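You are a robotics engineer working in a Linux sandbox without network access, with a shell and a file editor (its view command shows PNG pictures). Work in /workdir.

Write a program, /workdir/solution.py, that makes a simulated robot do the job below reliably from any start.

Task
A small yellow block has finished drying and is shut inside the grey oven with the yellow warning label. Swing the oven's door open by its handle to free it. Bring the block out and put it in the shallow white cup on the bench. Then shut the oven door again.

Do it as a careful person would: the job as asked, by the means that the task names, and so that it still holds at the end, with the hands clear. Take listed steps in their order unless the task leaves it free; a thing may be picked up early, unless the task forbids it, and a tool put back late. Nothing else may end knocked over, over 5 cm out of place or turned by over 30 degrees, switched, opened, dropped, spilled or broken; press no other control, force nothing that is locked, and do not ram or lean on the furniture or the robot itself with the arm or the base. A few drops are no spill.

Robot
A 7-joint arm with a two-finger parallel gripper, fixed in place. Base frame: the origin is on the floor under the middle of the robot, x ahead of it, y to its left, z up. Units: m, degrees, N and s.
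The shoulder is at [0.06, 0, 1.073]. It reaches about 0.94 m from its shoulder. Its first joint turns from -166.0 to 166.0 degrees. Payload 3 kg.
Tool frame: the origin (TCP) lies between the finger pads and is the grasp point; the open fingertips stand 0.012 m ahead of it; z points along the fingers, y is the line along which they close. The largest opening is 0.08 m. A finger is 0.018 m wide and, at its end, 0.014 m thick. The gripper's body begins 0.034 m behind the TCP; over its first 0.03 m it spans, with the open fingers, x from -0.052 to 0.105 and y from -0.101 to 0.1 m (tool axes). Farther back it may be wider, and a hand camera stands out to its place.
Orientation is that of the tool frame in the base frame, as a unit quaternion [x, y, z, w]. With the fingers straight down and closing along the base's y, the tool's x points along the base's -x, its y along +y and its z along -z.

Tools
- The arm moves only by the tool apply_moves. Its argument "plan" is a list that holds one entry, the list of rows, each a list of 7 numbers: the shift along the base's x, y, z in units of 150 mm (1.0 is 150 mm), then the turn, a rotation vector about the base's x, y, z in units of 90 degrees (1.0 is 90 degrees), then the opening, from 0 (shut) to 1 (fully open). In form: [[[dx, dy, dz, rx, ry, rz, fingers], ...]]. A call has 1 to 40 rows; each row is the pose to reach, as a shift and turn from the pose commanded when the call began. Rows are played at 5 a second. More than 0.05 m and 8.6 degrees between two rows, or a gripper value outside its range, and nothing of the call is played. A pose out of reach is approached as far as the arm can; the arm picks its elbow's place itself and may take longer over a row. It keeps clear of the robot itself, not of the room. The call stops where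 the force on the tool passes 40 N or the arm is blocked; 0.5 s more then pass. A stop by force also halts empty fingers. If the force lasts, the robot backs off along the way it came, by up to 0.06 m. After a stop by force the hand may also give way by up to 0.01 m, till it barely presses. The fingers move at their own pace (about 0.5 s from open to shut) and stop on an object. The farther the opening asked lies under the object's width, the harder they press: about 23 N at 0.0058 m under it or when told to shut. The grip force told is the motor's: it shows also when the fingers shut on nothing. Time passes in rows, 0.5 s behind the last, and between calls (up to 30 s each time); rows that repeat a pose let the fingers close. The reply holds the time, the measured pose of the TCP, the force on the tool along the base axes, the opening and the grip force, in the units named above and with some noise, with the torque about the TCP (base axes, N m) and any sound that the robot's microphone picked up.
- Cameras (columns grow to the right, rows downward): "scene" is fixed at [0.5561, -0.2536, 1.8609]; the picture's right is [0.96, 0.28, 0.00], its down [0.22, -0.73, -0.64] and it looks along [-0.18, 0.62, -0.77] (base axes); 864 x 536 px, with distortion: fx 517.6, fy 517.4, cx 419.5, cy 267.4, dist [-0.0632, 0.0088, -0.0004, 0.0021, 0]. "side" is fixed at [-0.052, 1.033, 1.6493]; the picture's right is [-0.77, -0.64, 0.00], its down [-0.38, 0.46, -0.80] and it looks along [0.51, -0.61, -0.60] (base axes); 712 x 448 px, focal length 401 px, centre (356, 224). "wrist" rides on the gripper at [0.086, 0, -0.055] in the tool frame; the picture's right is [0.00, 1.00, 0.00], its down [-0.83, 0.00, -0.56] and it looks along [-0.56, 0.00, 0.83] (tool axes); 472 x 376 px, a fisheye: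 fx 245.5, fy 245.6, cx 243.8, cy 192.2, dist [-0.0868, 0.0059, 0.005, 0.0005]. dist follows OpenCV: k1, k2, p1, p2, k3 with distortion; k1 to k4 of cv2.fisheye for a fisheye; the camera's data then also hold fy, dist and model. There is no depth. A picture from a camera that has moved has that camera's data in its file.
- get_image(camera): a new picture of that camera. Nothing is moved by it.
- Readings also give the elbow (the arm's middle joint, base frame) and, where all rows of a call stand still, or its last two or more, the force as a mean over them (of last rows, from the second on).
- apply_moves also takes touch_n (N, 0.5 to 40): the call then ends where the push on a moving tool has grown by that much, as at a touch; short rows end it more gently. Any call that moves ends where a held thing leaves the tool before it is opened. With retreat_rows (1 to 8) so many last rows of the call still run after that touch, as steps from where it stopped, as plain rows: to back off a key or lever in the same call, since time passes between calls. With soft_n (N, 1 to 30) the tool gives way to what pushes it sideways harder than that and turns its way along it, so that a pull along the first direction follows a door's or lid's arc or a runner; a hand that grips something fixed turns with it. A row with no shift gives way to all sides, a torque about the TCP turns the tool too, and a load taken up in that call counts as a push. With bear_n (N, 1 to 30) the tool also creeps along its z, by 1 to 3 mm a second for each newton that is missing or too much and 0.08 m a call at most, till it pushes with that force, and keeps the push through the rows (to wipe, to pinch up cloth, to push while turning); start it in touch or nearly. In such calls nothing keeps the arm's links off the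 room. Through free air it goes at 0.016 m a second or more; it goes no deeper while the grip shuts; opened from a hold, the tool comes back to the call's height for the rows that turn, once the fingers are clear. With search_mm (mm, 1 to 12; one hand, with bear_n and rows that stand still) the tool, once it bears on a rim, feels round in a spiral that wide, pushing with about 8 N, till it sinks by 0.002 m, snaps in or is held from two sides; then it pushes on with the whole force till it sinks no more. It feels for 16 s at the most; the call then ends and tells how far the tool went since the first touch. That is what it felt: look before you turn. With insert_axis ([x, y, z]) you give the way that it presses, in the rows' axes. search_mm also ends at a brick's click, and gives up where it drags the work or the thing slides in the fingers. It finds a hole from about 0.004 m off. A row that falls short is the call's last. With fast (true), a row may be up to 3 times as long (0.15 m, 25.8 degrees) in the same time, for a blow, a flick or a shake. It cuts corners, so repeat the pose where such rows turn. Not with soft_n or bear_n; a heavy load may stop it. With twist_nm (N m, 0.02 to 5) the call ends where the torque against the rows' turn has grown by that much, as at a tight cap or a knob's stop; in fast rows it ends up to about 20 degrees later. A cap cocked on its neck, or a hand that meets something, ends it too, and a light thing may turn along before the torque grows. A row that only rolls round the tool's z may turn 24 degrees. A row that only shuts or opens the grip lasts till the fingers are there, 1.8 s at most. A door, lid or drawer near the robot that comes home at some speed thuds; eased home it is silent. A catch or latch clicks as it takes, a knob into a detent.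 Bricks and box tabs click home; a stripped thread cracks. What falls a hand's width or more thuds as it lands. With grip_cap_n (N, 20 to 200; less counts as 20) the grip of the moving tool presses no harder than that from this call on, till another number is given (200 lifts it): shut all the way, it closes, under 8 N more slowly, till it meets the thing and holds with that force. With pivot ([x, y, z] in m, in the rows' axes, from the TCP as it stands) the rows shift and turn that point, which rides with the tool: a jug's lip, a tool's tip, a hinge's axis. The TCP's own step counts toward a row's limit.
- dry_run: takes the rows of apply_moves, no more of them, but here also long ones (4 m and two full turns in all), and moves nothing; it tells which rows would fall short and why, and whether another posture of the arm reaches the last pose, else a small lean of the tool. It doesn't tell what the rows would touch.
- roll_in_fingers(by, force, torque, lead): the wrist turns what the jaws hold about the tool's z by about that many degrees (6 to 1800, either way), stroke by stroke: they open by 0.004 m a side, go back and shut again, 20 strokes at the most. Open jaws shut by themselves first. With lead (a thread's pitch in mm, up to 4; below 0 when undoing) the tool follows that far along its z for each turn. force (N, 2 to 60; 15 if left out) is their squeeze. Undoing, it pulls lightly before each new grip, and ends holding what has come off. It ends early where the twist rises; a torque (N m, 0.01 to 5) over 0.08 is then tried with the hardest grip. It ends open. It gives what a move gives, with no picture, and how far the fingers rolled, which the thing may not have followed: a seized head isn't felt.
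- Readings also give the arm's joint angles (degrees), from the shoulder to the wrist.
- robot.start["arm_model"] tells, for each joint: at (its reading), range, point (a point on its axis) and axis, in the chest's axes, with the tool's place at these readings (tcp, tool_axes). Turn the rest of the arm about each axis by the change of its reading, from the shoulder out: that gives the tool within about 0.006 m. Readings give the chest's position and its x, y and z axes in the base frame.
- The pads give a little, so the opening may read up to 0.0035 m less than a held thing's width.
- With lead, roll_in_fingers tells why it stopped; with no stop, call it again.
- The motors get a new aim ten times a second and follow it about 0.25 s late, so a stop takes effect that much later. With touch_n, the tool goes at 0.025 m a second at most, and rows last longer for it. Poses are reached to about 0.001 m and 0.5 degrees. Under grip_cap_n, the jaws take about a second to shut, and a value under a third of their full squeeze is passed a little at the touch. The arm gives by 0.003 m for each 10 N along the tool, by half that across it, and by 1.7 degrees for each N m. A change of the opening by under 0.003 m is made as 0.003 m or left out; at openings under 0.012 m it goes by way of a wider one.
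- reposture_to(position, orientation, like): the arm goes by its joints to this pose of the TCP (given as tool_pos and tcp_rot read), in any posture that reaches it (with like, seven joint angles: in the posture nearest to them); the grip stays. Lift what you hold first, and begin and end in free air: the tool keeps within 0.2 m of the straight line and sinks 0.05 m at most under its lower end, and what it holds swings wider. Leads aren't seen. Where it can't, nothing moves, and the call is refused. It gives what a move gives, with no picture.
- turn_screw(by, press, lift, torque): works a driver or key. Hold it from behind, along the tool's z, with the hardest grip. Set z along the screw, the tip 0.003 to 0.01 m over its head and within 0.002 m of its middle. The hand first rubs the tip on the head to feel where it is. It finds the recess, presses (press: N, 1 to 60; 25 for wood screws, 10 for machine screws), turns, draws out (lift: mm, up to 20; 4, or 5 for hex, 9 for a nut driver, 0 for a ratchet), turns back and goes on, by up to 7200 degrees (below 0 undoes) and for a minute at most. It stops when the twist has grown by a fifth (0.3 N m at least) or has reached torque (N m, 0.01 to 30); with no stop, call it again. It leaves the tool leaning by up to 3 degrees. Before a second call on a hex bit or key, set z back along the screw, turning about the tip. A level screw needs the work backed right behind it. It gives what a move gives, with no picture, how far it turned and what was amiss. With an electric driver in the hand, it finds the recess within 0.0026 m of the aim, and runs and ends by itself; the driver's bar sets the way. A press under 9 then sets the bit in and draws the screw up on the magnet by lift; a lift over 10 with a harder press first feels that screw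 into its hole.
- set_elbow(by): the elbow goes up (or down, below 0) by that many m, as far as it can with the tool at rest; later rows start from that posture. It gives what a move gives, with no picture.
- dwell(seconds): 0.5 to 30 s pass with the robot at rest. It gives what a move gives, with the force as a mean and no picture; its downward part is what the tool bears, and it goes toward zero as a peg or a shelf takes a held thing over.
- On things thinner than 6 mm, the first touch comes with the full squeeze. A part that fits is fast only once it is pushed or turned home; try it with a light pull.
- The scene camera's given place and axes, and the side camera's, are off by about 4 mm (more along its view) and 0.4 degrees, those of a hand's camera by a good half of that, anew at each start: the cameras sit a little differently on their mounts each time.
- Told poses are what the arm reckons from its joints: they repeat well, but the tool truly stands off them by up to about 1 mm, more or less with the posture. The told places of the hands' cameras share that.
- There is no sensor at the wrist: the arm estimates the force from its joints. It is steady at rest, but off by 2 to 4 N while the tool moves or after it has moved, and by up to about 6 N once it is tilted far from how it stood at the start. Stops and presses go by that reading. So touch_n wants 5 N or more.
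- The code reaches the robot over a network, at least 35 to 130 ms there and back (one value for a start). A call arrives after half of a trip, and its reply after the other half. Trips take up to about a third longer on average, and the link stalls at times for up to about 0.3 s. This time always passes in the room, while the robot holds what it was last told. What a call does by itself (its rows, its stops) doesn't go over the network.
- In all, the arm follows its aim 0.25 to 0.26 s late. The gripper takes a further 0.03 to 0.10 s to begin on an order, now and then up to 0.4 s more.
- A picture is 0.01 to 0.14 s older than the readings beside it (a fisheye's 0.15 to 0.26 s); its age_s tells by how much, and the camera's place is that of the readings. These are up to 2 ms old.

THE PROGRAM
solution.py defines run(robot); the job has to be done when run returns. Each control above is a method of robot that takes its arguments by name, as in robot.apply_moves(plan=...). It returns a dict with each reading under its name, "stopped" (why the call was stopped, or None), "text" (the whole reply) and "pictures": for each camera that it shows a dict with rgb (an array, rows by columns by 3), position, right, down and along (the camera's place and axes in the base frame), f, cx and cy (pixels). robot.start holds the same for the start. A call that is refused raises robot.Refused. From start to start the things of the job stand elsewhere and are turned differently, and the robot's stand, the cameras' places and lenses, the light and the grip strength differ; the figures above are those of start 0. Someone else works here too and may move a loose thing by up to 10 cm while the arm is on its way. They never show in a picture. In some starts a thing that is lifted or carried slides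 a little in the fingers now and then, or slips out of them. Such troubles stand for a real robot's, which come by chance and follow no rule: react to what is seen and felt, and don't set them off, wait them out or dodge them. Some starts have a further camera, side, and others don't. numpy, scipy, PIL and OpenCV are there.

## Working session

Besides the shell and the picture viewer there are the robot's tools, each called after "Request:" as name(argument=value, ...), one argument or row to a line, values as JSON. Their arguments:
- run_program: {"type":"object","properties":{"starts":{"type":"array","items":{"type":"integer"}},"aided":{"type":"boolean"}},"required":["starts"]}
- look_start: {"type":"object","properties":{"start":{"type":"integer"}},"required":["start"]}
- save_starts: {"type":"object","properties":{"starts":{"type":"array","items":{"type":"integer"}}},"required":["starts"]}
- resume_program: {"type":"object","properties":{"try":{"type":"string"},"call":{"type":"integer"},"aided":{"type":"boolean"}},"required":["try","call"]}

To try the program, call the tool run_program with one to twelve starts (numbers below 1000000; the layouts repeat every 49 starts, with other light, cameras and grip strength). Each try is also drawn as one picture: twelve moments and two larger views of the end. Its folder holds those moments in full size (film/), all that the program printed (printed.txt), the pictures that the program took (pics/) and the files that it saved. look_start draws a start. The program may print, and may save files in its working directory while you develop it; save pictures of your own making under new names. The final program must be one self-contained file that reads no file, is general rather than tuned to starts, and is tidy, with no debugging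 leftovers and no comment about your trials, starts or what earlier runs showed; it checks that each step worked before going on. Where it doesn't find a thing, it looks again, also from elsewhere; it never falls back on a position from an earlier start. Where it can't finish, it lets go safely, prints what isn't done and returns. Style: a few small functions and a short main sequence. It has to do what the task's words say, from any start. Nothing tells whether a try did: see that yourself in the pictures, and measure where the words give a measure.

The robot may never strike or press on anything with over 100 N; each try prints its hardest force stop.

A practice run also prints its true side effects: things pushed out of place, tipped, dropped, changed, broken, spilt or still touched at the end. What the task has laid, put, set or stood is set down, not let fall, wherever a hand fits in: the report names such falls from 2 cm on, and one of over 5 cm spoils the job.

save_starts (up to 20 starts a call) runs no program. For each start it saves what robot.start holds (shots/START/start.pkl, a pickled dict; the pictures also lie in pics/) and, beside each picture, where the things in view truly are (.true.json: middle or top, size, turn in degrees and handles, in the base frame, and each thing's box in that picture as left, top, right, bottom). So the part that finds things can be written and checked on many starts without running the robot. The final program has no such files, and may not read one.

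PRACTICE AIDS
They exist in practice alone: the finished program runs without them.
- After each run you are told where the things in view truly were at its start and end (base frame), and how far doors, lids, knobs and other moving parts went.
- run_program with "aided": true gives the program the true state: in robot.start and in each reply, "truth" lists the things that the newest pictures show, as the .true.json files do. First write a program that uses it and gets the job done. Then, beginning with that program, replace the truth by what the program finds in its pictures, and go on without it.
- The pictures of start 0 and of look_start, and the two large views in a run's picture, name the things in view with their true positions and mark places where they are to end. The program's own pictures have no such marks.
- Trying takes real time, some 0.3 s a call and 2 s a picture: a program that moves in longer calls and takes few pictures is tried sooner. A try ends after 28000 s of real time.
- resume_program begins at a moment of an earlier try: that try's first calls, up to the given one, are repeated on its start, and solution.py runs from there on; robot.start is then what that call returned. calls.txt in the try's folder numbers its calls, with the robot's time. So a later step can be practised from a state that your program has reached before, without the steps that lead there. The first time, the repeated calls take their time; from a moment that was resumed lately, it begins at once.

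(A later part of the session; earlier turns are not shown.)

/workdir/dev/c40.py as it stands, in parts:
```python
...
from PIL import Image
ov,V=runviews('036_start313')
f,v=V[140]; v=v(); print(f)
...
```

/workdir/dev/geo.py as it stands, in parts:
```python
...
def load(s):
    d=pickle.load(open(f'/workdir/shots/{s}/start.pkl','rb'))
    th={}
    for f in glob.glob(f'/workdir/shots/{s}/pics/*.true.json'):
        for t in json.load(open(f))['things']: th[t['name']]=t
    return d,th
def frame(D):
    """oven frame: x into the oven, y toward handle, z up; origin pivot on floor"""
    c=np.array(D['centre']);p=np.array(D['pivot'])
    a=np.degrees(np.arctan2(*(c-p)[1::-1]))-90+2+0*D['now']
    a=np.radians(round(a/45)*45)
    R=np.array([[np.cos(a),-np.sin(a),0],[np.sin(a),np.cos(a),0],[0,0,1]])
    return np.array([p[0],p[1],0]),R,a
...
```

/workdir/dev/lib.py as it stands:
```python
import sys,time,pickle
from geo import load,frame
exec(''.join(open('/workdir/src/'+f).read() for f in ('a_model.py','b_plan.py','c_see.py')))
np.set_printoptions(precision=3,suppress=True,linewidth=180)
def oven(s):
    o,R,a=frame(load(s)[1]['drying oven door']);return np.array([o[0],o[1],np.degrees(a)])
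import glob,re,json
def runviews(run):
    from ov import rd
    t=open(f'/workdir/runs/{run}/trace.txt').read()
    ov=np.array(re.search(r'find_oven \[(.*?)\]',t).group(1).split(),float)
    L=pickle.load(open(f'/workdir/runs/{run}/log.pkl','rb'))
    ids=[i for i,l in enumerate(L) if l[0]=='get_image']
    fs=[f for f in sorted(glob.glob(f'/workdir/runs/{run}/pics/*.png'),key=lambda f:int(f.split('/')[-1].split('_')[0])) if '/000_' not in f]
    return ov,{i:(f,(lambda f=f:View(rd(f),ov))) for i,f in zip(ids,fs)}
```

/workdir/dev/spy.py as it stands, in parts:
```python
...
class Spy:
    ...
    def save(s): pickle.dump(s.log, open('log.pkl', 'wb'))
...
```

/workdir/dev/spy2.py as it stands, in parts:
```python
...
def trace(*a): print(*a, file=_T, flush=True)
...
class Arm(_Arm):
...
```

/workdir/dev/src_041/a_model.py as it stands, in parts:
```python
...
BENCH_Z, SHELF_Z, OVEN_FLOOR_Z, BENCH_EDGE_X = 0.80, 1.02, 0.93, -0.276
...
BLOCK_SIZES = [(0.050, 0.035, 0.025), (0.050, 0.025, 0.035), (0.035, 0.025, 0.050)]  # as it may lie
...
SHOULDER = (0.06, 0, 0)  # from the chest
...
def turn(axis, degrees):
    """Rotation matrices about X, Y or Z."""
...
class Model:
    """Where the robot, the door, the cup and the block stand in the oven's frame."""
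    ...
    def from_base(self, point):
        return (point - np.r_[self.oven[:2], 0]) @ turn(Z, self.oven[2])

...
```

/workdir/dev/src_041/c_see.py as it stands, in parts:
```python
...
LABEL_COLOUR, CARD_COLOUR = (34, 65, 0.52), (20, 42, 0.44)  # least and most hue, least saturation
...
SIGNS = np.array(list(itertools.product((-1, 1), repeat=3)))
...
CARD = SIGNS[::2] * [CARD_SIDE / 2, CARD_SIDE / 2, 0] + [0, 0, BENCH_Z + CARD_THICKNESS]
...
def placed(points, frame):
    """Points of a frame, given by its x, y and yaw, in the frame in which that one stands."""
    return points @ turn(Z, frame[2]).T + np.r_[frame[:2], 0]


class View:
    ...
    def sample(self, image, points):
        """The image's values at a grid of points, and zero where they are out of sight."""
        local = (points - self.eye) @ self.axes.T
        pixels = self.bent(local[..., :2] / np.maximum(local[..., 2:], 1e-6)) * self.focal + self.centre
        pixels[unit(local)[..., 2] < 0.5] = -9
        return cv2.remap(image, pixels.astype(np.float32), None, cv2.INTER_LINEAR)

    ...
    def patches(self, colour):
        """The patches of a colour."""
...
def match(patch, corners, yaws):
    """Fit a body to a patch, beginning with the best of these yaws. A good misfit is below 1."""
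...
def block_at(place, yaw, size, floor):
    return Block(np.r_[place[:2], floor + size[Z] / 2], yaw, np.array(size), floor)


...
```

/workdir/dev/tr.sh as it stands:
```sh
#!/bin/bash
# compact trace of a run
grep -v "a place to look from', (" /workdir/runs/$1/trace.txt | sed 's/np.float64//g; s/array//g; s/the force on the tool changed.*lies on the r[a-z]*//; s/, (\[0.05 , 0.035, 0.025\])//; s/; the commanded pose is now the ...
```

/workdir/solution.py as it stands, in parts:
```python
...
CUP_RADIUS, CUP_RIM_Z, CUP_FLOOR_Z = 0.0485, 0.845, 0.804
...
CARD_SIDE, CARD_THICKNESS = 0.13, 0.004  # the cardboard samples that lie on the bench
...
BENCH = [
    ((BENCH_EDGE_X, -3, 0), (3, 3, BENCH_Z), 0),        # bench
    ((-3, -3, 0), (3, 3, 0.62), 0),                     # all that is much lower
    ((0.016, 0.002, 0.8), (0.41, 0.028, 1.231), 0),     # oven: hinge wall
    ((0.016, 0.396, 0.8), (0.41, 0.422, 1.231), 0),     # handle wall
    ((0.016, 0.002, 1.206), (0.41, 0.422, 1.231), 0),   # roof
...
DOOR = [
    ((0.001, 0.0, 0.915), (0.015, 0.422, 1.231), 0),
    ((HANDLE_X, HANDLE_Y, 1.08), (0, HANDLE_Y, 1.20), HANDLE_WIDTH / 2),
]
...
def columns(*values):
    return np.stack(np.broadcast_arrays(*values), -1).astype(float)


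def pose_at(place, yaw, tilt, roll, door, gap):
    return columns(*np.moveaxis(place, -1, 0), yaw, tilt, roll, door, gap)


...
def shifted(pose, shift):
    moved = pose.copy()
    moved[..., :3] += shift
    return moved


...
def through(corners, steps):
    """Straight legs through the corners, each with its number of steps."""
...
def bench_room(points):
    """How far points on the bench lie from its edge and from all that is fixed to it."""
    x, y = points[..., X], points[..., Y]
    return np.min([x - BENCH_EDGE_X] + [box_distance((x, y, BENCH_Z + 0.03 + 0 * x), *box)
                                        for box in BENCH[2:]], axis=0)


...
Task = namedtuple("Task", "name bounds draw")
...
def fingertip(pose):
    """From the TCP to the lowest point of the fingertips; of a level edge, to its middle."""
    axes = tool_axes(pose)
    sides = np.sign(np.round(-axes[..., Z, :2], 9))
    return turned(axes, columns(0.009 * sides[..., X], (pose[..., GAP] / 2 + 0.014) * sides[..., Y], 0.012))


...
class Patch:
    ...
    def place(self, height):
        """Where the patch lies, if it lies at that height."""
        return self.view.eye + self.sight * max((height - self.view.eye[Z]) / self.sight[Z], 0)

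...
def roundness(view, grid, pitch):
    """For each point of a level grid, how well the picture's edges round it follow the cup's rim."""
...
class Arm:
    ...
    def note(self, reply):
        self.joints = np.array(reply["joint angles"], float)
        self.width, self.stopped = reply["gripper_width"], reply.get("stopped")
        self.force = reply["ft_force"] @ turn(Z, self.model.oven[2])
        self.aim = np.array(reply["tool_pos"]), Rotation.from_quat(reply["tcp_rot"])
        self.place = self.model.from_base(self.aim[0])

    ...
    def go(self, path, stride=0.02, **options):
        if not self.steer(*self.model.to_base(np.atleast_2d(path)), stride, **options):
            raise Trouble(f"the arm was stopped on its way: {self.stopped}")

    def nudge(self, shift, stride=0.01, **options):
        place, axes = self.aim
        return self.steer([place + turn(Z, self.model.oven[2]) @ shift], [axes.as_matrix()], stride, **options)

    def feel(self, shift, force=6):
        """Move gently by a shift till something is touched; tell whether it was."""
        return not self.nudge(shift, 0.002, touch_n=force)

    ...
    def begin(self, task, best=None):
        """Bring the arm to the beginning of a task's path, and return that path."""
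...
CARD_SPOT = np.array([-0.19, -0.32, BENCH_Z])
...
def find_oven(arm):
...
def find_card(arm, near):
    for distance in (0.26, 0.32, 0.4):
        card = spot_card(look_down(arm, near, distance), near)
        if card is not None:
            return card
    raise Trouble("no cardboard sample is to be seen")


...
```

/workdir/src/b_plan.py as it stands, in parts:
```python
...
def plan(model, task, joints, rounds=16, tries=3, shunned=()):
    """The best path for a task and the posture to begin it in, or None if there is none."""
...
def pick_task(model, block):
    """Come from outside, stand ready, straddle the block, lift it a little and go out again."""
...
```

```bash
cd /workdir; cat dev/x_spin.py | head -30; dev/tr.sh 042_start339 170 | tail -14; grep -n "get_image" runs/042_start339/calls.txt | tail -5; head -3 runs/042_start339/calls.txt;  dev/tr.sh 042_start341 170 | tail -12; grep -n "get_image" runs/042_start341/calls.txt | tail -5
```

```text
def experiment(robot):
    arm = Arm(robot); model = arm.model
    find_oven(arm)
    card = home = find_card(arm, CARD_SPOT)
    total = 0
    for n in range(10):
        if total > 80 and abs(card[X] - home[X]) < 0.03: break
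        forward = -1 if card[X] > home[X] - 0.01 else 1
        corners = placed(CARD, card)
        # the corner that a push along x turns anticlockwise
        edge = corners[np.argmax(-forward * corners[:, Y] - 0.6 * forward * corners[:, X])]
        y = edge[Y] + forward * 0.02
        behind = (corners[:, X] * forward).min() * forward - forward * 0.015
        ahead = edge[X] + forward * 0.04
        spots = columns([behind] * 2 + [ahead] * 2, y, BENCH_Z + np.array([0.07, 0.004, 0.004, 0.07]))
        def draw(tilt, roll):
            pose = pose_at(np.zeros(3), 90 + 90 * forward, tilt, 180 * np.round(roll), model.door, 0.001)
            return np.stack([shifted(pose, spot - fingertip(pose)) for spot in spots], 1), (tilt / 30) ** 2
        path = arm.begin(Task('turn', [(3, 25), (-0.49, 1.49)], draw))
        arm.go(shifted(path[1:3], [0, 0, -0.002]), 0.008)
        arm.nudge([0, 0, 0.07])
        new = find_card(arm, card)
        total += (new[2] - card[2] + 30) % 90 - 30
        print(forward, new - home, total)
        card = new
83 spot_cup [-0.134  0.47   0.845] 0.1s
83 spot_block (([-0.122,  0.264,  0.812]), 85) 0.1s
83 plan ('take the block', ((0.4), [0.391, -0.062, 17.717, -0.49, 90.0, -1.08, 0.003], [3, 25, 9, 107, 19, 44, -87])) 1.9s
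95 take_block ('Fmax 6', 0.0345) 2.5s
95 plan ('set the block down', ((2.9), [-0.134, 0.47, 102.971, -5.2, 0.006], [20, 37, 10, 87, 7, 53, -79])) 1.2s
99 spot_cup [-0.137  0.467  0.845] 0.0s
103 put_block ('Fmax 3', 0.0395) 3.7s
108 spot_cup [-0.136  0.466  0.845] 0.0s
108 spot_block (([-0.136,  0.466,  0.817]), 0) 0.0s
108 plan ('swing the door', ((1.0), [1.5, 1.178, 52.519, 50.756, 55.677, -3.169, 4.109, 11.159], [-71, 20, 28, 77, 25, 127, -134])) 3.9s
  STOP 128 apply_moves 8 stopped in row 8:  [-2.9, -0.2, 1.9] 0.012
130 pull_handle ('Fmax 7', 0.04) 8.4s
135 spot_door ((0.2), (([ 0.001, -0.   , -0.226]), (0.06724787839299215)), 'believed 0.0') 0.1s
cpu 63 calls 136
83:83 166.4 s get_image
91:91 181.4 s get_image
99:99 196.2 s get_image
108:108 215.3 s get_image
135:135 274.3 s get_image
1 3.2 s reposture_to
2 4.4 s reposture_to
3 5.6 s reposture_to
97 plan ('take the block', ((0.4), [0.368, -0.213, 17.706, 0.311, 90.0, 0.991, 0.003], [-4, 39, 34, 95, -11, 40, -44])) 1.7s
108 take_block ('Fmax 4', 0.0345) 2.3s
108 plan ('set the block down', ((2.8), [-0.218, 0.608, 87.632, -5.096, 0.006], [15, 42, 33, 88, -16, 48, -38])) 1.1s
112 spot_cup [-0.222  0.61   0.845] 0.1s
116 put_block ('Fmax 4', 0.0393) 3.7s
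121 spot_cup [-0.223  0.605  0.845] 0.0s
121 spot_block (([-0.223,  0.605,  0.817]), 0) 0.0s
121 plan ('swing the door', ((1.0), [1.5, 1.178, 51.27, 51.044, 55.449, -1.479, 4.461, 11.258], [-71, 20, 30, 76, 24, 127, -135])) 3.8s
  STOP 139 apply_moves 8 stopped in row 7:  [0.0, -0.6, 1.6] 0.012
141 pull_handle ('Fmax 8', 0.0399) 6.0s
146 spot_door ((-0.2), (([ 0.001, -0.001, -0.246]), (0.08446145038644863)), 'believed 0.0') 0.0s
cpu 75 calls 147
97:97 216.2 s get_image
104:104 230.2 s get_image
112:112 245.3 s get_image
121:121 264.3 s get_image
146:146 317.3 s get_image
```

```bash
cd /workdir; cat > dev/x_hover.py <<'E'

def experiment(robot):
    arm = Arm(robot); model = arm.model
    model.oven = np.array(OV); model.bench_boxes, model.door_boxes, model.door = BENCH, DOOR, 105.
    arm.note(robot.start); arm.gap = 0
    for dz in (0, -0.015, -0.015, -0.01):
        arm.nudge([0, 0, dz])
        view = arm.view()
        pitch = .001; span = np.arange(-.19, .19, pitch)
        grid = columns(*np.meshgrid(arm.place[X] + span, arm.place[Y] + span), CUP_RIM_Z)
        score = roundness(view, grid, pitch) * (bench_room(grid) > 0.025)
        print(arm.place, grid.reshape(-1, 3)[score.argmax()], score.max())
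E
echo "OV = [$(grep find_oven runs/042_start339/trace.txt | sed 's/.*\[\(.*\)\].*/\1/' | xargs | tr ' ' ',')]" > dev/ov_tmp.py; cat dev/ov_tmp.py; cat src/*.py dev/spy2.py dev/x_hover.py dev/ov_tmp.py > solution.py
```

```text
OV = [0.812,-0.108,-0.419]
```

Request:
resume_program(
  try="runs/042_start339",
  call=98,
)

```text
start 339: the program ran to its end; ended at 201 s after 8 calls; force stops 0; side effects: glue block is still touched; picture: runs/043_start339/film.png
truly, at the start (base frame, m): drying oven door middle [0.819, 0.102, 1.073], turned to 0.0 degrees (shut 0.0, open 110.0); glue cup top [0.678, 0.359, 0.804], turned 100.0 degrees
truly, at the end (base frame, m): drying oven door middle [0.605, -0.157, 1.073], turned to 104.6 degrees (shut 0.0, open 110.0); glue block middle [0.682, 0.361, 0.886], turned 102.0 degrees; glue cup top [0.678, 0.359, 0.804], turned 100.0 degrees; glue cup middle [0.678, 0.359, 0.823], turned 100.0 degrees; drying oven power switch middle [0.823, 0.25, 0.864], turned to -12.0 degrees (shut -12.0, open 12.0); sample balance tare button middle [0.779, 0.58, 0.861], slid to -0.0 (shut 0.0, open 0.002); sample balance side door middle [0.898, 0.539, 0.992], slid to 0.0 (shut 0.0, open 0.108); balance pan middle [0.899, 0.64, 0.893], turned -90.0 degrees
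truly, parts that move: drying oven door turns from 0 (shut) to 110 (open) degrees: 0 at the start, 0 to 104.6 on the way, 104.6 at the end; small made-up carton front flap turns from 0 (shut) to 150 (open) degrees: 100 at the start, 100 to 100 on the way, 100 at the end; drying oven power switch turns from -12 (shut) to 12 (open) degrees: -12 at the start, -12 to -12 on the way, -12 at the end; sample balance side door slides from 0 (shut) to 108 (open) mm: 0 at the start, 0 to 0 on the way, 0 at the end; sample balance tare button slides from 0 (shut) to 2 (open) mm: -0 at the start, -0 to -0 on the way, -0 at the end
[-0.134  0.47   0.936] [-0.137  0.466  0.845] 0.7901809
[-0.134  0.47   0.921] [-0.137  0.467  0.845] 0.7609745
[-0.134  0.47   0.906] [-0.137  0.466  0.845] 0.5936073
[-0.134  0.47   0.896] [-0.137  0.466  0.845] 0.52187586
```

```bash
cd /workdir/dev; nproc; cat geo.py | head -30; cat > c46.py <<'E'
from lib import *
import json
part,parts=int(sys.argv[1]),int(sys.argv[2])
rng=np.random.default_rng(part)
def setup(s):
    d,tr=load(s)[:2];m=Model(np.add(d['chest position'],SHOULDER));m.oven=oven(s);m.bench_boxes,m.door_boxes=BENCH,DOOR;m.door=100.
    c=tr['glue cup'];m.cup=np.r_[m.from_base(np.array(c.get('top',c.get('middle'))))[:2],CUP_RIM_Z]
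    return m,np.array(d['joint angles'])
if __name__=='__main__':
  for s in list(range(49))[part::parts]:
    try: m,q=setup(s)
    except KeyError: print(s,'no cup');continue
    out=[]
    for kind in ('oven','oven','cup','cup','edge'):
        for _ in range(100):
            yaw=rng.uniform(0,180);size=np.array(BLOCK_SIZES[rng.choice(3,p=[.8,.1,.1])])
            ext=lambda d:np.abs((SIGNS*size/2)@turn(Z,yaw).T@d).max()
            if kind=='oven': p=np.array([0.016-ext([1,0,0])-rng.uniform(0,.015),rng.uniform(.08,.42)])
            elif kind=='edge': p=np.array([BENCH_EDGE_X+.02,rng.uniform(.08,.55)])
            else:
                a=rng.uniform(0,6.28);d=np.array([np.cos(a),np.sin(a),0]);p=(m.cup+d*(ext(d)+rng.uniform(.038,.055)))[:2]
            b=block_at(p,yaw,size,BENCH_Z)
            if bench_room(b.middle)>.012 and np.hypot(*(p-m.cup[:2]))>.055: break
        m.block=b;r=plan(m,pick_task(m,b),q,16,tries=2)
        out.append(f'{kind} {p[0]:.2f},{p[1]:.2f},{yaw:.0f}: '+(f'{r.cost:.0f}/t{r.numbers[2]:.0f}' if r else 'NONE'))
    print(s,' | '.join(out),flush=True)
E
for i in 0 1; do timeout 560 python c46.py $i 2 > a$i.txt 2>&1 & done; wait; cat a0.txt a1.txt | cut -c1-200
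```

```text
2
import pickle,json,glob,numpy as np,cv2
def load(s):
    d=pickle.load(open(f'/workdir/shots/{s}/start.pkl','rb'))
    th={}
    for f in glob.glob(f'/workdir/shots/{s}/pics/*.true.json'):
        for t in json.load(open(f))['things']: th[t['name']]=t
    return d,th
def frame(D):
    """oven frame: x into the oven, y toward handle, z up; origin pivot on floor"""
    c=np.array(D['centre']);p=np.array(D['pivot'])
    a=np.degrees(np.arctan2(*(c-p)[1::-1]))-90+2+0*D['now']
    a=np.radians(round(a/45)*45)
    R=np.array([[np.cos(a),-np.sin(a),0],[np.sin(a),np.cos(a),0],[0,0,1]])
    return np.array([p[0],p[1],0]),R,a
def project(pic,P):
    P=np.asarray(P,float)
    Rc=np.array([pic['right'],pic['down'],pic['along']])
    q=(P-pic['position'])@Rc.T
    k=pic.get('dist');
    if pic.get('model')=='fisheye':
        r=np.hypot(q[...,0],q[...,1]);t=np.arctan2(r,q[...,2]);t2=t*t
        s=t*(1+t2*(k[0]+t2*(k[1]+t2*(k[2]+t2*k[3]))))/np.maximum(r,1e-9)
        x,y=q[...,0]*s,q[...,1]*s
    else:
        x,y=q[...,0]/q[...,2],q[...,1]/q[...,2]
        if k is not None:
            r2=x*x+y*y;g=1+r2*(k[0]+r2*(k[1]+r2*k[4]))
            x,y=x*g+2*k[2]*x*y+k[3]*(r2+2*x*x),y*g+k[2]*(r2+2*y*y)+2*k[3]*x*y
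    return np.stack([pic['f']*x+pic['cx'],pic.get('fy',pic['f'])*y+pic['cy']],-1)
def warp(pic,o,ex,ey,nx,ny):
0 oven -0.01,0.09,115: 32/t54 | oven -0.01,0.33,146: NONE | cup -0.01,0.44,98: 4/t22 | cup -0.04,0.43,154: 2/t16 | edge -0.26,0.22,155: 0/t18
2 oven -0.01,0.31,76: 8/t30 | oven -0.02,0.42,116: NONE | cup -0.13,0.40,177: 3/t17 | cup -0.10,0.39,70: 1/t19 | edge -0.26,0.50,56: 0/t18
4 oven -0.02,0.19,168: 2/t23 | oven -0.01,0.38,107: NONE | cup -0.12,0.44,41: 1/t15 | cup -0.14,0.35,142: 1/t18 | edge -0.26,0.29,61: 0/t18
6 oven -0.02,0.22,143: 7/t27 | oven -0.02,0.18,36: 5/t24 | cup -0.11,0.47,121: 3/t17 | cup -0.12,0.46,19: 6/t16 | edge -0.26,0.28,172: 1/t18
8 oven -0.02,0.24,112: 5/t26 | oven -0.02,0.35,136: 8/t31 | cup -0.07,0.41,75: 3/t16 | cup 0.02,0.45,21: NONE | edge -0.26,0.54,3: 0/t18
10 oven -0.03,0.38,172: 3/t25 | oven -0.02,0.35,148: 7/t33 | cup -0.22,0.35,168: 2/t15 | cup -0.13,0.42,5: 1/t15 | edge -0.26,0.11,92: 1/t17
12 oven -0.02,0.23,151: 4/t25 | oven -0.01,0.16,174: 3/t26 | cup -0.13,0.62,160: 7/t15 | cup -0.15,0.50,106: 0/t18 | edge -0.26,0.46,52: 0/t18
14 oven -0.01,0.27,113: 8/t31 | oven -0.01,0.22,107: 9/t33 | cup -0.17,0.78,164: NONE | cup -0.25,0.90,149: 3/t18 | edge -0.26,0.41,117: 1/t20
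16 oven -0.02,0.10,170: 3/t23 | oven -0.02,0.41,69: NONE | cup -0.11,0.49,140: 9/t14 | cup -0.15,0.48,159: 0/t18 | edge -0.26,0.49,57: 0/t18
18 oven -0.03,0.39,146: 1/t22 | oven -0.01,0.13,135: NONE | cup -0.13,0.84,121: NONE | cup -0.23,0.74,164: 6/t14 | edge -0.26,0.12,95: 1/t18
20 oven -0.01,0.34,177: NONE | oven -0.01,0.14,176: 3/t26 | cup -0.17,0.38,121: 2/t15 | cup -0.19,0.41,173: 1/t18 | edge -0.26,0.11,32: 1/t17
22 oven -0.02,0.38,131: 11/t32 | oven -0.01,0.39,85: 6/t30 | cup -0.15,0.67,114: 8/t18 | cup -0.26,0.62,57: 2/t18 | edge -0.26,0.35,142: 0/t18
24 oven -0.02,0.42,36: 9/t28 | oven -0.02,0.24,33: 5/t26 | cup -0.18,0.41,146: 2/t18 | cup -0.19,0.52,12: 4/t13 | edge -0.26,0.31,179: 0/t18
26 oven -0.00,0.32,76: 13/t34 | oven -0.02,0.35,142: 8/t32 | cup -0.24,0.83,41: NONE | cup -0.20,0.72,153: 5/t21 | edge -0.26,0.28,177: 0/t18
28 oven -0.01,0.34,176: 6/t30 | oven -0.03,0.32,164: 1/t22 | cup -0.23,0.42,53: 2/t17 | cup -0.23,0.46,70: 2/t18 | edge -0.26,0.14,76: 1/t18
30 no cup
32 oven -0.02,0.38,168: 3/t26 | oven -0.02,0.27,105: 4/t25 | cup -0.06,0.44,149: 3/t9 | cup -0.15,0.56,63: 2/t15 | edge -0.26,0.14,79: 0/t18
34 oven -0.02,0.37,131: NONE | oven -0.02,0.11,102: 8/t24 | cup 0.11,0.61,125: NONE | cup 0.14,0.52,65: 8/t15 | edge -0.26,0.16,92: 1/t18
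36 oven -0.02,0.16,159: 2/t23 | oven -0.02,0.32,100: 5/t24 | cup -0.06,0.44,116: 2/t15 | cup -0.04,0.41,103: 4/t11 | edge -0.26,0.41,27: 0/t18
38 oven -0.02,0.39,25: 5/t21 | oven -0.02,0.28,62: 7/t24 | cup -0.04,0.51,86: 5/t11 | cup -0.04,0.47,104: 2/t16 | edge -0.26,0.19,81: 0/t18
40 oven -0.02,0.11,135: 8/t28 | oven -0.02,0.09,63: 7/t28 | cup 0.09,0.59,35: NONE | cup -0.03,0.55,148: 4/t9 | edge -0.26,0.44,123: 0/t18
42 oven -0.02,0.14,124: 8/t26 | oven -0.02,0.21,135: 12/t33 | cup -0.10,0.54,36: 1/t17 | cup -0.15,0.58,58: 2/t17 | edge -0.26,0.53,31: 2/t17
44 oven -0.01,0.41,129: 3/t27 | oven -0.03,0.29,151: 4/t24 | cup -0.20,0.56,64: 1/t18 | cup -0.26,0.44,137: 2/t15 | edge -0.26,0.36,111: 1/t18
46 oven -0.02,0.18,132: 22/t47 | oven -0.02,0.15,41: 7/t23 | cup -0.21,0.27,175: 0/t18 | cup -0.14,0.35,88: 1/t17 | edge -0.26,0.40,128: 1/t17
48 oven -0.02,0.40,66: 4/t26 | oven -0.02,0.38,70: 4/t26 | cup -0.23,0.57,9: 1/t17 | cup -0.17,0.55,35: 2/t18 | edge -0.26,0.21,72: 1/t18
1 oven 0.00,0.40,92: NONE | oven -0.02,0.22,56: 5/t23 | cup -0.06,0.44,99: 3/t15 | cup -0.08,0.58,59: NONE | edge -0.26,0.18,24: 0/t18
3 oven -0.02,0.24,47: NONE | oven -0.01,0.26,177: 3/t27 | cup -0.01,0.52,50: 17/t17 | cup -0.07,0.47,21: 2/t15 | edge -0.26,0.33,165: 0/t18
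5 oven -0.01,0.37,83: 7/t32 | oven -0.02,0.25,107: 3/t24 | cup -0.16,0.57,92: 10/t16 | cup -0.19,0.58,123: 7/t14 | edge -0.26,0.30,155: 0/t18
7 oven -0.02,0.32,49: 9/t25 | oven -0.02,0.30,150: 7/t26 | cup -0.17,0.49,145: 0/t18 | cup -0.26,0.41,161: 6/t14 | edge -0.26,0.47,121: 2/t18
9 oven -0.02,0.34,159: 7/t33 | oven -0.01,0.36,38: 10/t30 | cup 0.01,0.60,32: 8/t18 | cup -0.12,0.54,76: 1/t17 | edge -0.26,0.28,131: 1/t19
11 oven -0.03,0.20,156: 2/t22 | oven -0.02,0.16,98: 3/t24 | cup -0.13,0.52,46: 8/t15 | cup -0.17,0.49,126: 1/t18 | edge -0.26,0.36,120: 1/t18
13 oven -0.02,0.23,151: 4/t25 | oven -0.01,0.18,66: 6/t28 | cup -0.20,0.48,139: 4/t16 | cup -0.16,0.61,88: 5/t9 | edge -0.26,0.44,141: 1/t18
15 oven -0.02,0.22,95: 4/t25 | oven -0.01,0.33,53: NONE | cup -0.19,0.59,34: 6/t15 | cup -0.25,0.46,70: 1/t17 | edge -0.26,0.27,94: 0/t18
17 oven -0.03,0.34,169: NONE | oven -0.02,0.21,65: 5/t27 | cup -0.18,0.39,91: 2/t18 | cup -0.17,0.41,51: 2/t16 | edge -0.26,0.22,163: 1/t17
19 oven -0.02,0.29,180: 1/t23 | oven -0.02,0.34,145: 7/t30 | cup -0.18,0.52,5: 4/t16 | cup -0.19,0.44,23: 0/t18 | edge -0.26,0.48,142: 0/t18
21 oven -0.02,0.35,132: 11/t30 | oven -0.03,0.26,45: 7/t24 | cup -0.21,0.56,139: 2/t16 | cup -0.23,0.57,34: 3/t11 | edge -0.26,0.32,171: 1/t19
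23 oven -0.02,0.13,26: 6/t25 | oven -0.01,0.26,8: 3/t27 | cup -0.17,0.65,81: 3/t20 | cup -0.17,0.65,121: 5/t17 | edge -0.26,0.12,21: 1/t18
25 oven -0.01,0.18,108: 6/t28 | oven -0.02,0.29,18: 3/t19 | cup -0.09,0.33,6: 4/t14 | cup -0.00,0.43,69: NONE | edge -0.26,0.50,75: 0/t18
27 oven -0.02,0.10,57: 5/t24 | oven -0.02,0.19,17: 3/t27 | cup -0.18,0.62,24: 2/t15 | cup -0.07,0.52,75: 2/t14 | edge -0.26,0.30,21: 1/t18
29 oven -0.02,0.09,17: 23/t48 | oven -0.03,0.31,145: 5/t24 | cup 0.03,0.55,125: NONE | cup 0.03,0.52,174: NONE | edge -0.26,0.16,136: 0/t18
31 oven -0.02,0.25,50: NONE | oven -0.02,0.24,76: 4/t22 | cup -0.15,0.39,151: 0/t18 | cup -0.16,0.39,112: 0/t18 | edge -0.26,0.11,117: 1/t18
33 oven -0.01,0.41,9: 4/t27 | oven -0.01,0.30,0: 4/t29 | cup -0.14,0.67,104: 3/t21 | cup -0.18,0.56,150: 2/t18 | edge -0.26,0.33,44: 0/t18
35 oven -0.01,0.34,86: 26/t53 | oven -0.01,0.18,50: NONE | cup -0.06,0.55,31: 2/t15 | cup 0.02,0.44,90: NONE | edge -0.26,0.51,149: 1/t18
37 oven -0.02,0.23,120: 6/t26 | oven -0.02,0.15,114: 4/t24 | cup -0.25,0.56,64: 2/t15 | cup -0.16,0.47,174: 4/t17 | edge -0.26,0.54,170: 1/t17
39 oven -0.02,0.29,36: 5/t24 | oven -0.02,0.30,45: 10/t33 | cup 0.10,0.53,69: 7/t7 | cup 0.13,0.57,147: 8/t10 | edge -0.26,0.38,170: 0/t18
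41 oven -0.02,0.19,50: 10/t28 | oven -0.01,0.41,98: 6/t29 | cup -0.17,0.41,31: 1/t18 | cup -0.24,0.32,38: 4/t17 | edge -0.26,0.29,9: 1/t18
43 oven -0.01,0.25,75: 6/t28 | oven -0.02,0.13,47: 9/t27 | cup -0.13,0.60,50: NONE | cup -0.01,0.53,116: 5/t17 | edge -0.26,0.14,19: 1/t17
45 oven -0.01,0.32,100: 7/t31 | oven -0.02,0.37,100: 6/t31 | cup -0.08,0.44,40: 2/t17 | cup -0.18,0.53,136: 0/t18 | edge -0.26,0.16,167: 0/t18
47 oven -0.02,0.41,130: 3/t24 | oven -0.03,0.34,48: 7/t25 | cup -0.19,0.54,128: 1/t18 | cup -0.15,0.56,113: 0/t18 | edge -0.26,0.26,163: 0/t18
```

```bash
cd /workdir/dev; cat > c47.py <<'E'
from lib import *
from PIL import Image
tiles=[]
for run in sorted(glob.glob('/workdir/runs/03[56]_*')+glob.glob('/workdir/runs/04[12]_*')):
    run=run.split('/')[-1]
    t=open(f'/workdir/runs/{run}/trace.txt').read()
    ids=[int(a) for a in re.findall(r'(\d+) spot_card \[',t)]
    if not ids: continue
    ov,V=runviews(run)
    extra=[140,152] if run=='036_start313' else []
    for i in ids[:1]+ids[2:3]+extra:
        v=V[i][1]()
        for p in v.patches(CARD_COLOUR):
            fr,mis=match(p,CARD,range(-45,45,10))
            if mis<1:
                g=np.mgrid[-.06:.0601:.0015,-.06:.0601:.0015]
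                rgb=v.sample(v.rgb,placed(columns(*g,CARD[0,Z]),fr))
                sh=rgb[...,0];sh=cv2.GaussianBlur(sh,(0,0),1)
                ink=np.maximum(0.8-sh/cv2.medianBlur(sh.astype(np.uint8),31),0)
                off=(ink*g).sum((1,2))/max(ink.sum(),1e-6)
                print(run,i,fr,'mis %.2f'%mis,'ink %.1f'%ink.sum(),off)
                tiles.append(rgb)
tiles+=[tiles[0]*0]*(-len(tiles)%16)
Image.fromarray(np.concatenate([np.concatenate(tiles[i:i+16],1) for i in range(0,len(tiles),16)]).astype(np.uint8)).save('/workdir/pics/c47.png')
E
python c47.py | awk 'NR%2==0' | head -70
```

```text
035_start246 49 [-0.173 -0.322  0.155] mis 0.05 ink 15.9 [0.003 0.028]
035_start246 103 [-0.24  -0.32   0.874] mis 0.07 ink 12.4 [0.003 0.029]
035_start246 103 [-0.171 -0.516  0.209] mis 0.06 ink 15.4 [0.004 0.023]
035_start250 50 [-0.171 -0.323  0.183] mis 0.06 ink 9.9 [0.004 0.024]
035_start250 108 [-0.223 -0.313 -0.226] mis 0.08 ink 11.0 [0.003 0.028]
035_start250 108 [-0.169 -0.521  0.397] mis 0.08 ink 11.9 [0.004 0.023]
035_start256 50 [-0.176 -0.322  0.319] mis 0.06 ink 16.0 [0.003 0.028]
035_start256 105 [-0.246 -0.321 -0.176] mis 0.08 ink 13.7 [0.002 0.027]
035_start256 105 [-0.175 -0.516  0.534] mis 0.15 ink 15.6 [0.004 0.024]
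035_start257 50 [-0.169 -0.319 -0.069] mis 0.05 ink 18.7 [0.003 0.027]
035_start257 110 [-0.239 -0.314  4.23 ] mis 0.07 ink 17.9 [0.003 0.027]
035_start257 110 [-0.169 -0.516  0.247] mis 0.15 ink 24.3 [0.003 0.023]
035_start264 51 [-0.168 -0.324  0.845] mis 0.05 ink 19.1 [0.003 0.027]
035_start264 106 [-0.223 -0.305  9.528] mis 0.05 ink 14.0 [0.003 0.028]
035_start264 106 [-0.169 -0.117  1.266] mis 0.13 ink 7.2 [0.001 0.027]
035_start270 56 [-0.173 -0.321  0.059] mis 0.05 ink 17.5 [0.003 0.028]
035_start270 114 [-0.233 -0.318  2.165] mis 0.06 ink 14.5 [0.003 0.029]
035_start270 114 [-0.167 -0.516  0.419] mis 0.06 ink 18.0 [0.004 0.024]
035_start274 52 [-0.174 -0.521 -0.059] mis 0.07 ink 14.7 [0.004 0.023]
035_start274 115 [-0.173 -0.117  0.402] mis 0.41 ink 16.1 [-0.04  -0.036]
035_start277 49 [-0.17  -0.12   0.131] mis 0.74 ink 31.9 [-0.048 -0.035]
035_start277 49 [-0.169 -0.518  0.22 ] mis 0.07 ink 11.6 [0.004 0.022]
035_start277 104 [-0.171 -0.12   0.792] mis 0.33 ink 5.0 [-0.034 -0.03 ]
035_start282 52 [-0.166 -0.524  0.675] mis 0.06 ink 18.0 [0.004 0.024]
035_start282 52 [-0.168 -0.322  0.494] mis 0.05 ink 19.8 [0.003 0.029]
035_start282 106 [-0.166 -0.12   1.078] mis 0.81 ink 23.5 [-0.029 -0.031]
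036_start103 50 [-0.181 -0.523 -0.32 ] mis 0.52 ink 73.3 [ 0.038 -0.002]
036_start103 50 [-0.179 -0.115 -0.251] mis 0.06 ink 12.4 [0.002 0.027]
036_start103 106 [-0.176 -0.517 -0.211] mis 0.45 ink 53.5 [-0.028  0.039]
036_start264 50 [-0.165 -0.524  0.713] mis 0.80 ink 97.2 [0.039 0.021]
036_start264 50 [-0.172 -0.128  0.966] mis 0.07 ink 11.0 [0.001 0.023]
036_start264 105 [-0.158 -0.513  1.446] mis 0.25 ink 31.1 [-0.014  0.033]
036_start299 49 [-0.175 -0.521  0.118] mis 0.09 ink 19.0 [0.004 0.024]
036_start299 49 [-0.175 -0.119 -0.22 ] mis 0.08 ink 8.4 [0.002 0.022]
036_start299 106 [-0.168 -0.518 -0.198] mis 0.41 ink 49.9 [-0.03   0.041]
036_start313 54 [-0.174 -0.517 -0.175] mis 0.47 ink 59.0 [0.043 0.021]
036_start313 54 [-0.173 -0.123 -0.219] mis 0.07 ink 3.4 [0.002 0.012]
036_start313 152 [-0.085  0.285 22.498] mis 0.90 ink 5.6 [-0.003  0.02 ]
036_start319 55 [-0.172 -0.32   0.782] mis 0.05 ink 26.2 [0.003 0.029]
036_start319 110 [-0.237 -0.317  2.424] mis 0.08 ink 17.2 [0.003 0.028]
036_start319 110 [-0.169 -0.518  0.547] mis 0.09 ink 24.5 [0.003 0.024]
036_start326 51 [-0.167 -0.323  0.462] mis 0.05 ink 20.6 [0.003 0.03 ]
036_start326 104 [-0.239 -0.325 -5.551] mis 0.11 ink 13.2 [0.004 0.027]
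036_start326 104 [-0.167 -0.12   0.294] mis 0.13 ink 6.8 [0.003 0.025]
036_start99 51 [-0.17  -0.323  0.387] mis 0.05 ink 20.6 [0.003 0.029]
041_start331 52 [-0.174 -0.119  0.148] mis 0.48 ink 25.9 [-0.051 -0.048]
041_start331 52 [-0.175 -0.517 -0.044] mis 0.07 ink 8.9 [0.004 0.021]
041_start331 107 [-0.173 -0.118 -0.056] mis 0.76 ink 23.3 [-0.041 -0.05 ]
041_start335 69 [-0.173 -0.523  0.176] mis 0.09 ink 12.9 [0.004 0.023]
041_start335 69 [-0.174 -0.123  0.064] mis 0.07 ink 4.9 [0.001 0.016]
041_start335 123 [-0.175 -0.12   0.65 ] mis 0.47 ink 10.8 [-0.041 -0.037]
042_start344 51 [-0.175 -0.518 -0.209] mis 0.64 ink 75.1 [0.043 0.012]
042_start344 51 [-0.176 -0.123  0.199] mis 0.07 ink 5.9 [0.002 0.02 ]
042_start348 50 [-0.171 -0.321 -0.118] mis 0.05 ink 11.5 [0.004 0.027]
042_start348 104 [-0.172 -0.525 -0.105] mis 0.47 ink 44.0 [-0.039  0.044]
042_start348 104 [-0.172 -0.118  0.071] mis 0.10 ink 0.6 [0.002 0.011]/workdir/dev/c47.py:19: RuntimeWarning: invalid value encountered in divide
  ink=np.maximum(0.8-sh/cv2.medianBlur(sh.astype(np.uint8),31),0)
```

View /workdir/pics/c47.png

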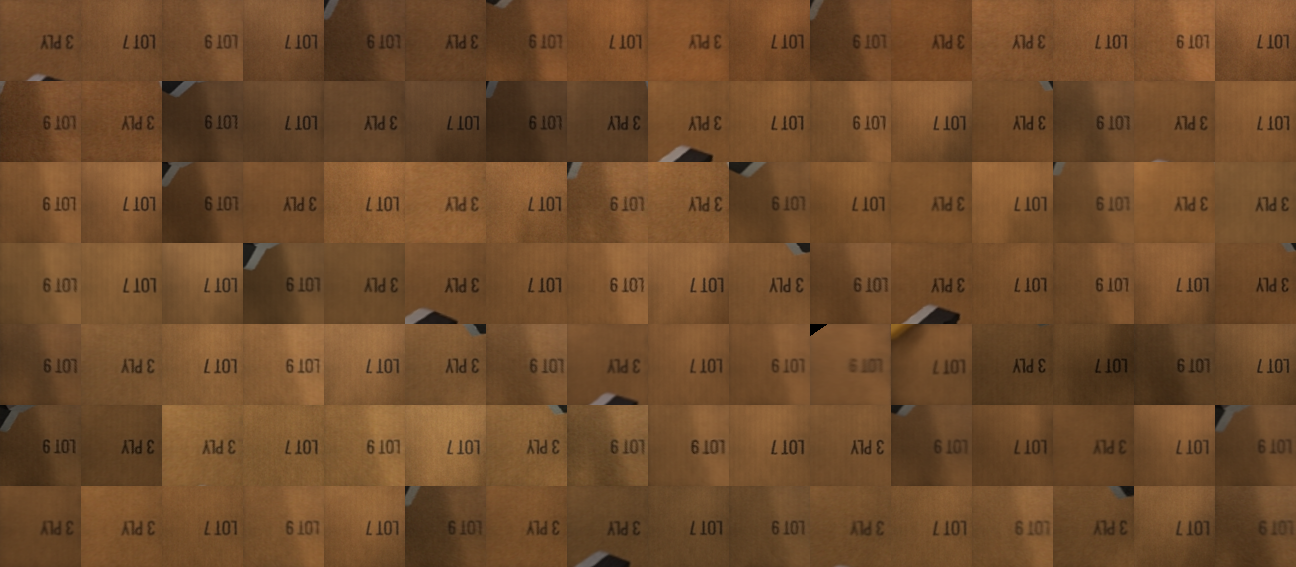

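```bash
cd /workdir; cat > dev/x_drag.py <<'E'

def experiment(robot):
    arm = Arm(robot); model = arm.model
    find_oven(arm)
    card = home = find_card(arm, CARD_SPOT)
    for tilt, roll, deep, lead in [(20, 20, .0025, 0), (20, 20, .0025, 0), (20, 20, .001, 0), (20, 20, .001, 0), (12, 45, .0025, 0), (12, 45, .0025, 0),
                                   (30, 30, .005, 0), (20, 45, .005, 0), (0, 0, .0025, 0), (0, 0, .0025, 0)]:
        shift = np.array([-0.06 if card[X] > home[X] - 0.02 else 0.06, 0, 0])
        spot = np.r_[card[:2], BENCH_Z + CARD_THICKNESS]
        def draw(yaw, flip):
            pose = pose_at(np.zeros(3), yaw, tilt, roll + 180 * np.round(flip), model.door, 0.001)
            down = shifted(pose, spot - fingertip(pose))
            return through([shifted(down, o) for o in ([0, 0, 0.07], [0, 0, 0.006], [0, 0, 0], shift)], [2, 1, 3]), 0 * yaw
        path = arm.begin(Task('drag', [(-10, 10), (-0.49, 1.49)], draw))
        arm.go(path[2])
        arm.feel([0, 0, -0.012], 5)
        z = arm.place[Z] - path[3, Z]
        poses = shifted(path[3:], [0, 0, min(z, 0.001) - deep])
        arm.go(poses[0], bearing=True); f0 = arm.force
        arm.go(poses, 0.008, bearing=True); f1 = arm.force
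        arm.nudge([0, 0, 0.07])
        new = find_card(arm, card)
        print(tilt, roll, deep, shift[0], 'z %.4f' % z, f0, f1, new - card)
        card = new
E
cat src/*.py dev/spy2.py dev/x_drag.py > solution.py
```

```text
(no output)
```

Request:
run_program(
  starts=[1],
)

```text
start 1: the program crashed; ended at 100 s after 62 calls; force stops 1, the hardest at 40 N; side effects: sample is still touched; picture: runs/044_start1/film.png
truly, at the start (base frame, m): drying oven door middle [0.869, 0.152, 1.073], turned to 0.0 degrees (shut 0.0, open 110.0); glue cup top [0.802, 0.45, 0.804], turned 108.0 degrees
truly, at the end (base frame, m): drying oven door middle [0.869, 0.152, 1.073], turned to 0.0 degrees (shut 0.0, open 110.0); glue cup top [0.802, 0.45, 0.804], turned 108.0 degrees; board sample middle [0.662, -0.393, 0.802], turned -90.0 degrees; board sample middle [0.688, -0.18, 0.802], turned -90.0 degrees; board sample middle [0.688, -0.58, 0.802], turned -90.0 degrees; sample clamp ring middle [0.988, -0.48, 1.042], slid to 0.0 (shut 0.0, open 0.042)
truly, parts that move: drying oven door turns from 0 (shut) to 110 (open) degrees: 0 at the start, 0 to 0 on the way, 0 at the end; small made-up carton front flap turns from 0 (shut) to 150 (open) degrees: 100 at the start, 100 to 100 on the way, 100 at the end; drying oven power switch turns from -12 (shut) to 12 (open) degrees: -12 at the start, -12 to -12 on the way, -12 at the end; pressure gauge needle turns from 0 (shut) to 270 (open) degrees: -0 at the start, -0 to -0 on the way, -0 at the end; sample clamp ring slides from 0 (shut) to 42 (open) mm: 0 at the start, 0 to 0 on the way, 0 at the end; sample clamp lever turns from 0 (shut) to 80 (open) degrees: 0 at the start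, 0 to 0 on the way, 0 at the end; pump button slides from 0 (shut) to 3 (open) mm: -0 at the start, -0 to -0 on the way, -0 at the end; gauge zero button slides from 0 (shut) to 3 (open) mm: -0 at the start, -0 to -0 on the way, -0 at the end
20 20 0.0025 -0.06 z -0.0004 [ 0.507 -0.493  1.7  ] [4.288 0.86  3.6  ] [-0.04  -0.001  0.096]
20 20 0.0025 0.06 z -0.0003 [-0.275 -1.804  4.7  ] [-4.612  0.836  5.8  ] [ 0.038 -0.007 -0.058]
20 20 0.001 -0.06 z -0.0005 [ 0.418 -1.294  2.   ] [1.794 0.425 0.8  ] [-0.029 -0.001 -0.128]
Traceback (most recent call last):
  File "solution.py", line 1333, in run
    try: globals().get('experiment', _run)(SPY)
         ~~~~~~~~~~~~~~~~~~~~~~~~~~~~~~~~~^^^^^
  File "solution.py", line 1355, in experiment
    arm.go(poses, 0.008, bearing=True); f1 = arm.force
    ~~~~~~^^^^^^^^^^^^^^^^^^^^^^^^^^^^
  File "solution.py", line 829, in go
    raise Trouble(f"the arm was stopped on its way: {self.stopped}")
<run_path>.Trouble: the arm was stopped on its way: stopped in row 5: the force on the tool passed its limit at 40 N (the readings are from after the stop); the commanded pose is now the measured one
```

```bash
cd /workdir/dev; cat > c48.py <<'E'
from lib import *
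def inks(view,frame):
    strip = columns(*np.mgrid[-0.012:0.018:0.0015, 0.012:0.05:0.0015], CARD[0, Z])
    yaws = frame[2] + np.arange(0, 360, 90)
    shades = [view.sample(view.rgb[..., 0], placed(strip, [*frame[:2], yaw])) + 1 for yaw in yaws]
    return np.array([np.mean(1 - shade / cv2.morphologyEx(shade, cv2.MORPH_CLOSE, np.ones((7, 7)))) for shade in shades])
rows=[]
for run in sorted(glob.glob('/workdir/runs/03[0-6]_*')+glob.glob('/workdir/runs/04[12]_*')):
    run=run.split('/')[-1]
    t=open(f'/workdir/runs/{run}/trace.txt').read()
    hits=re.findall(r'(\d+) spot_card \[(.*?)\]',t)
    if re.search(r'spot_card None.*\n(.*look from.*\n)*\d+ spot_card \[',t): print('second look helped',run)
    if not hits: continue
    ov,V=runviews(run)
    for i,fr in hits:
        rows.append(inks(V[int(i)][1](),np.array(fr.split(),float)))
rows=np.array(rows);print(len(rows))
print('print',np.percentile(rows[:,0],[0,5,50,100]));print('blank',np.percentile(rows[:,1:].max(1),[0,50,95,100]))
print('ratio',np.percentile(rows[:,0]/np.median(rows,1),[0,5,50,100]),'blank ratio',np.percentile(rows[:,1:].max(1)/np.median(rows[:,1:],1),[0,50,95,100]))
E
python c48.py; python - <<'E'
from lib import *
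from PIL import Image
ov,V=runviews('036_start99');print(sorted(V))
ks=[k for k in sorted(V) if 100<k<125]
Image.fromarray(np.concatenate([np.array(Image.open(V[k][0]).convert('RGB')) for k in ks[-3:]],1)).save('/workdir/pics/c48.png')
E
```

```text
105
print [0.111 0.118 0.148 0.168]
blank [0.012 0.021 0.029 0.035]
ratio [ 5.416  5.692  8.645 10.78 ] blank ratio [1.051 1.412 1.841 2.016]
[4, 8, 12, 34, 40, 44, 51, 64, 101, 105, 109, 118, 126, 130, 134, 141, 147, 151, 155, 161, 168, 172, 176, 182, 189, 194, 198, 204, 209, 213, 217, 224, 231, 235, 239, 244, 251, 255, 259, 264, 272, 276, 281]
```

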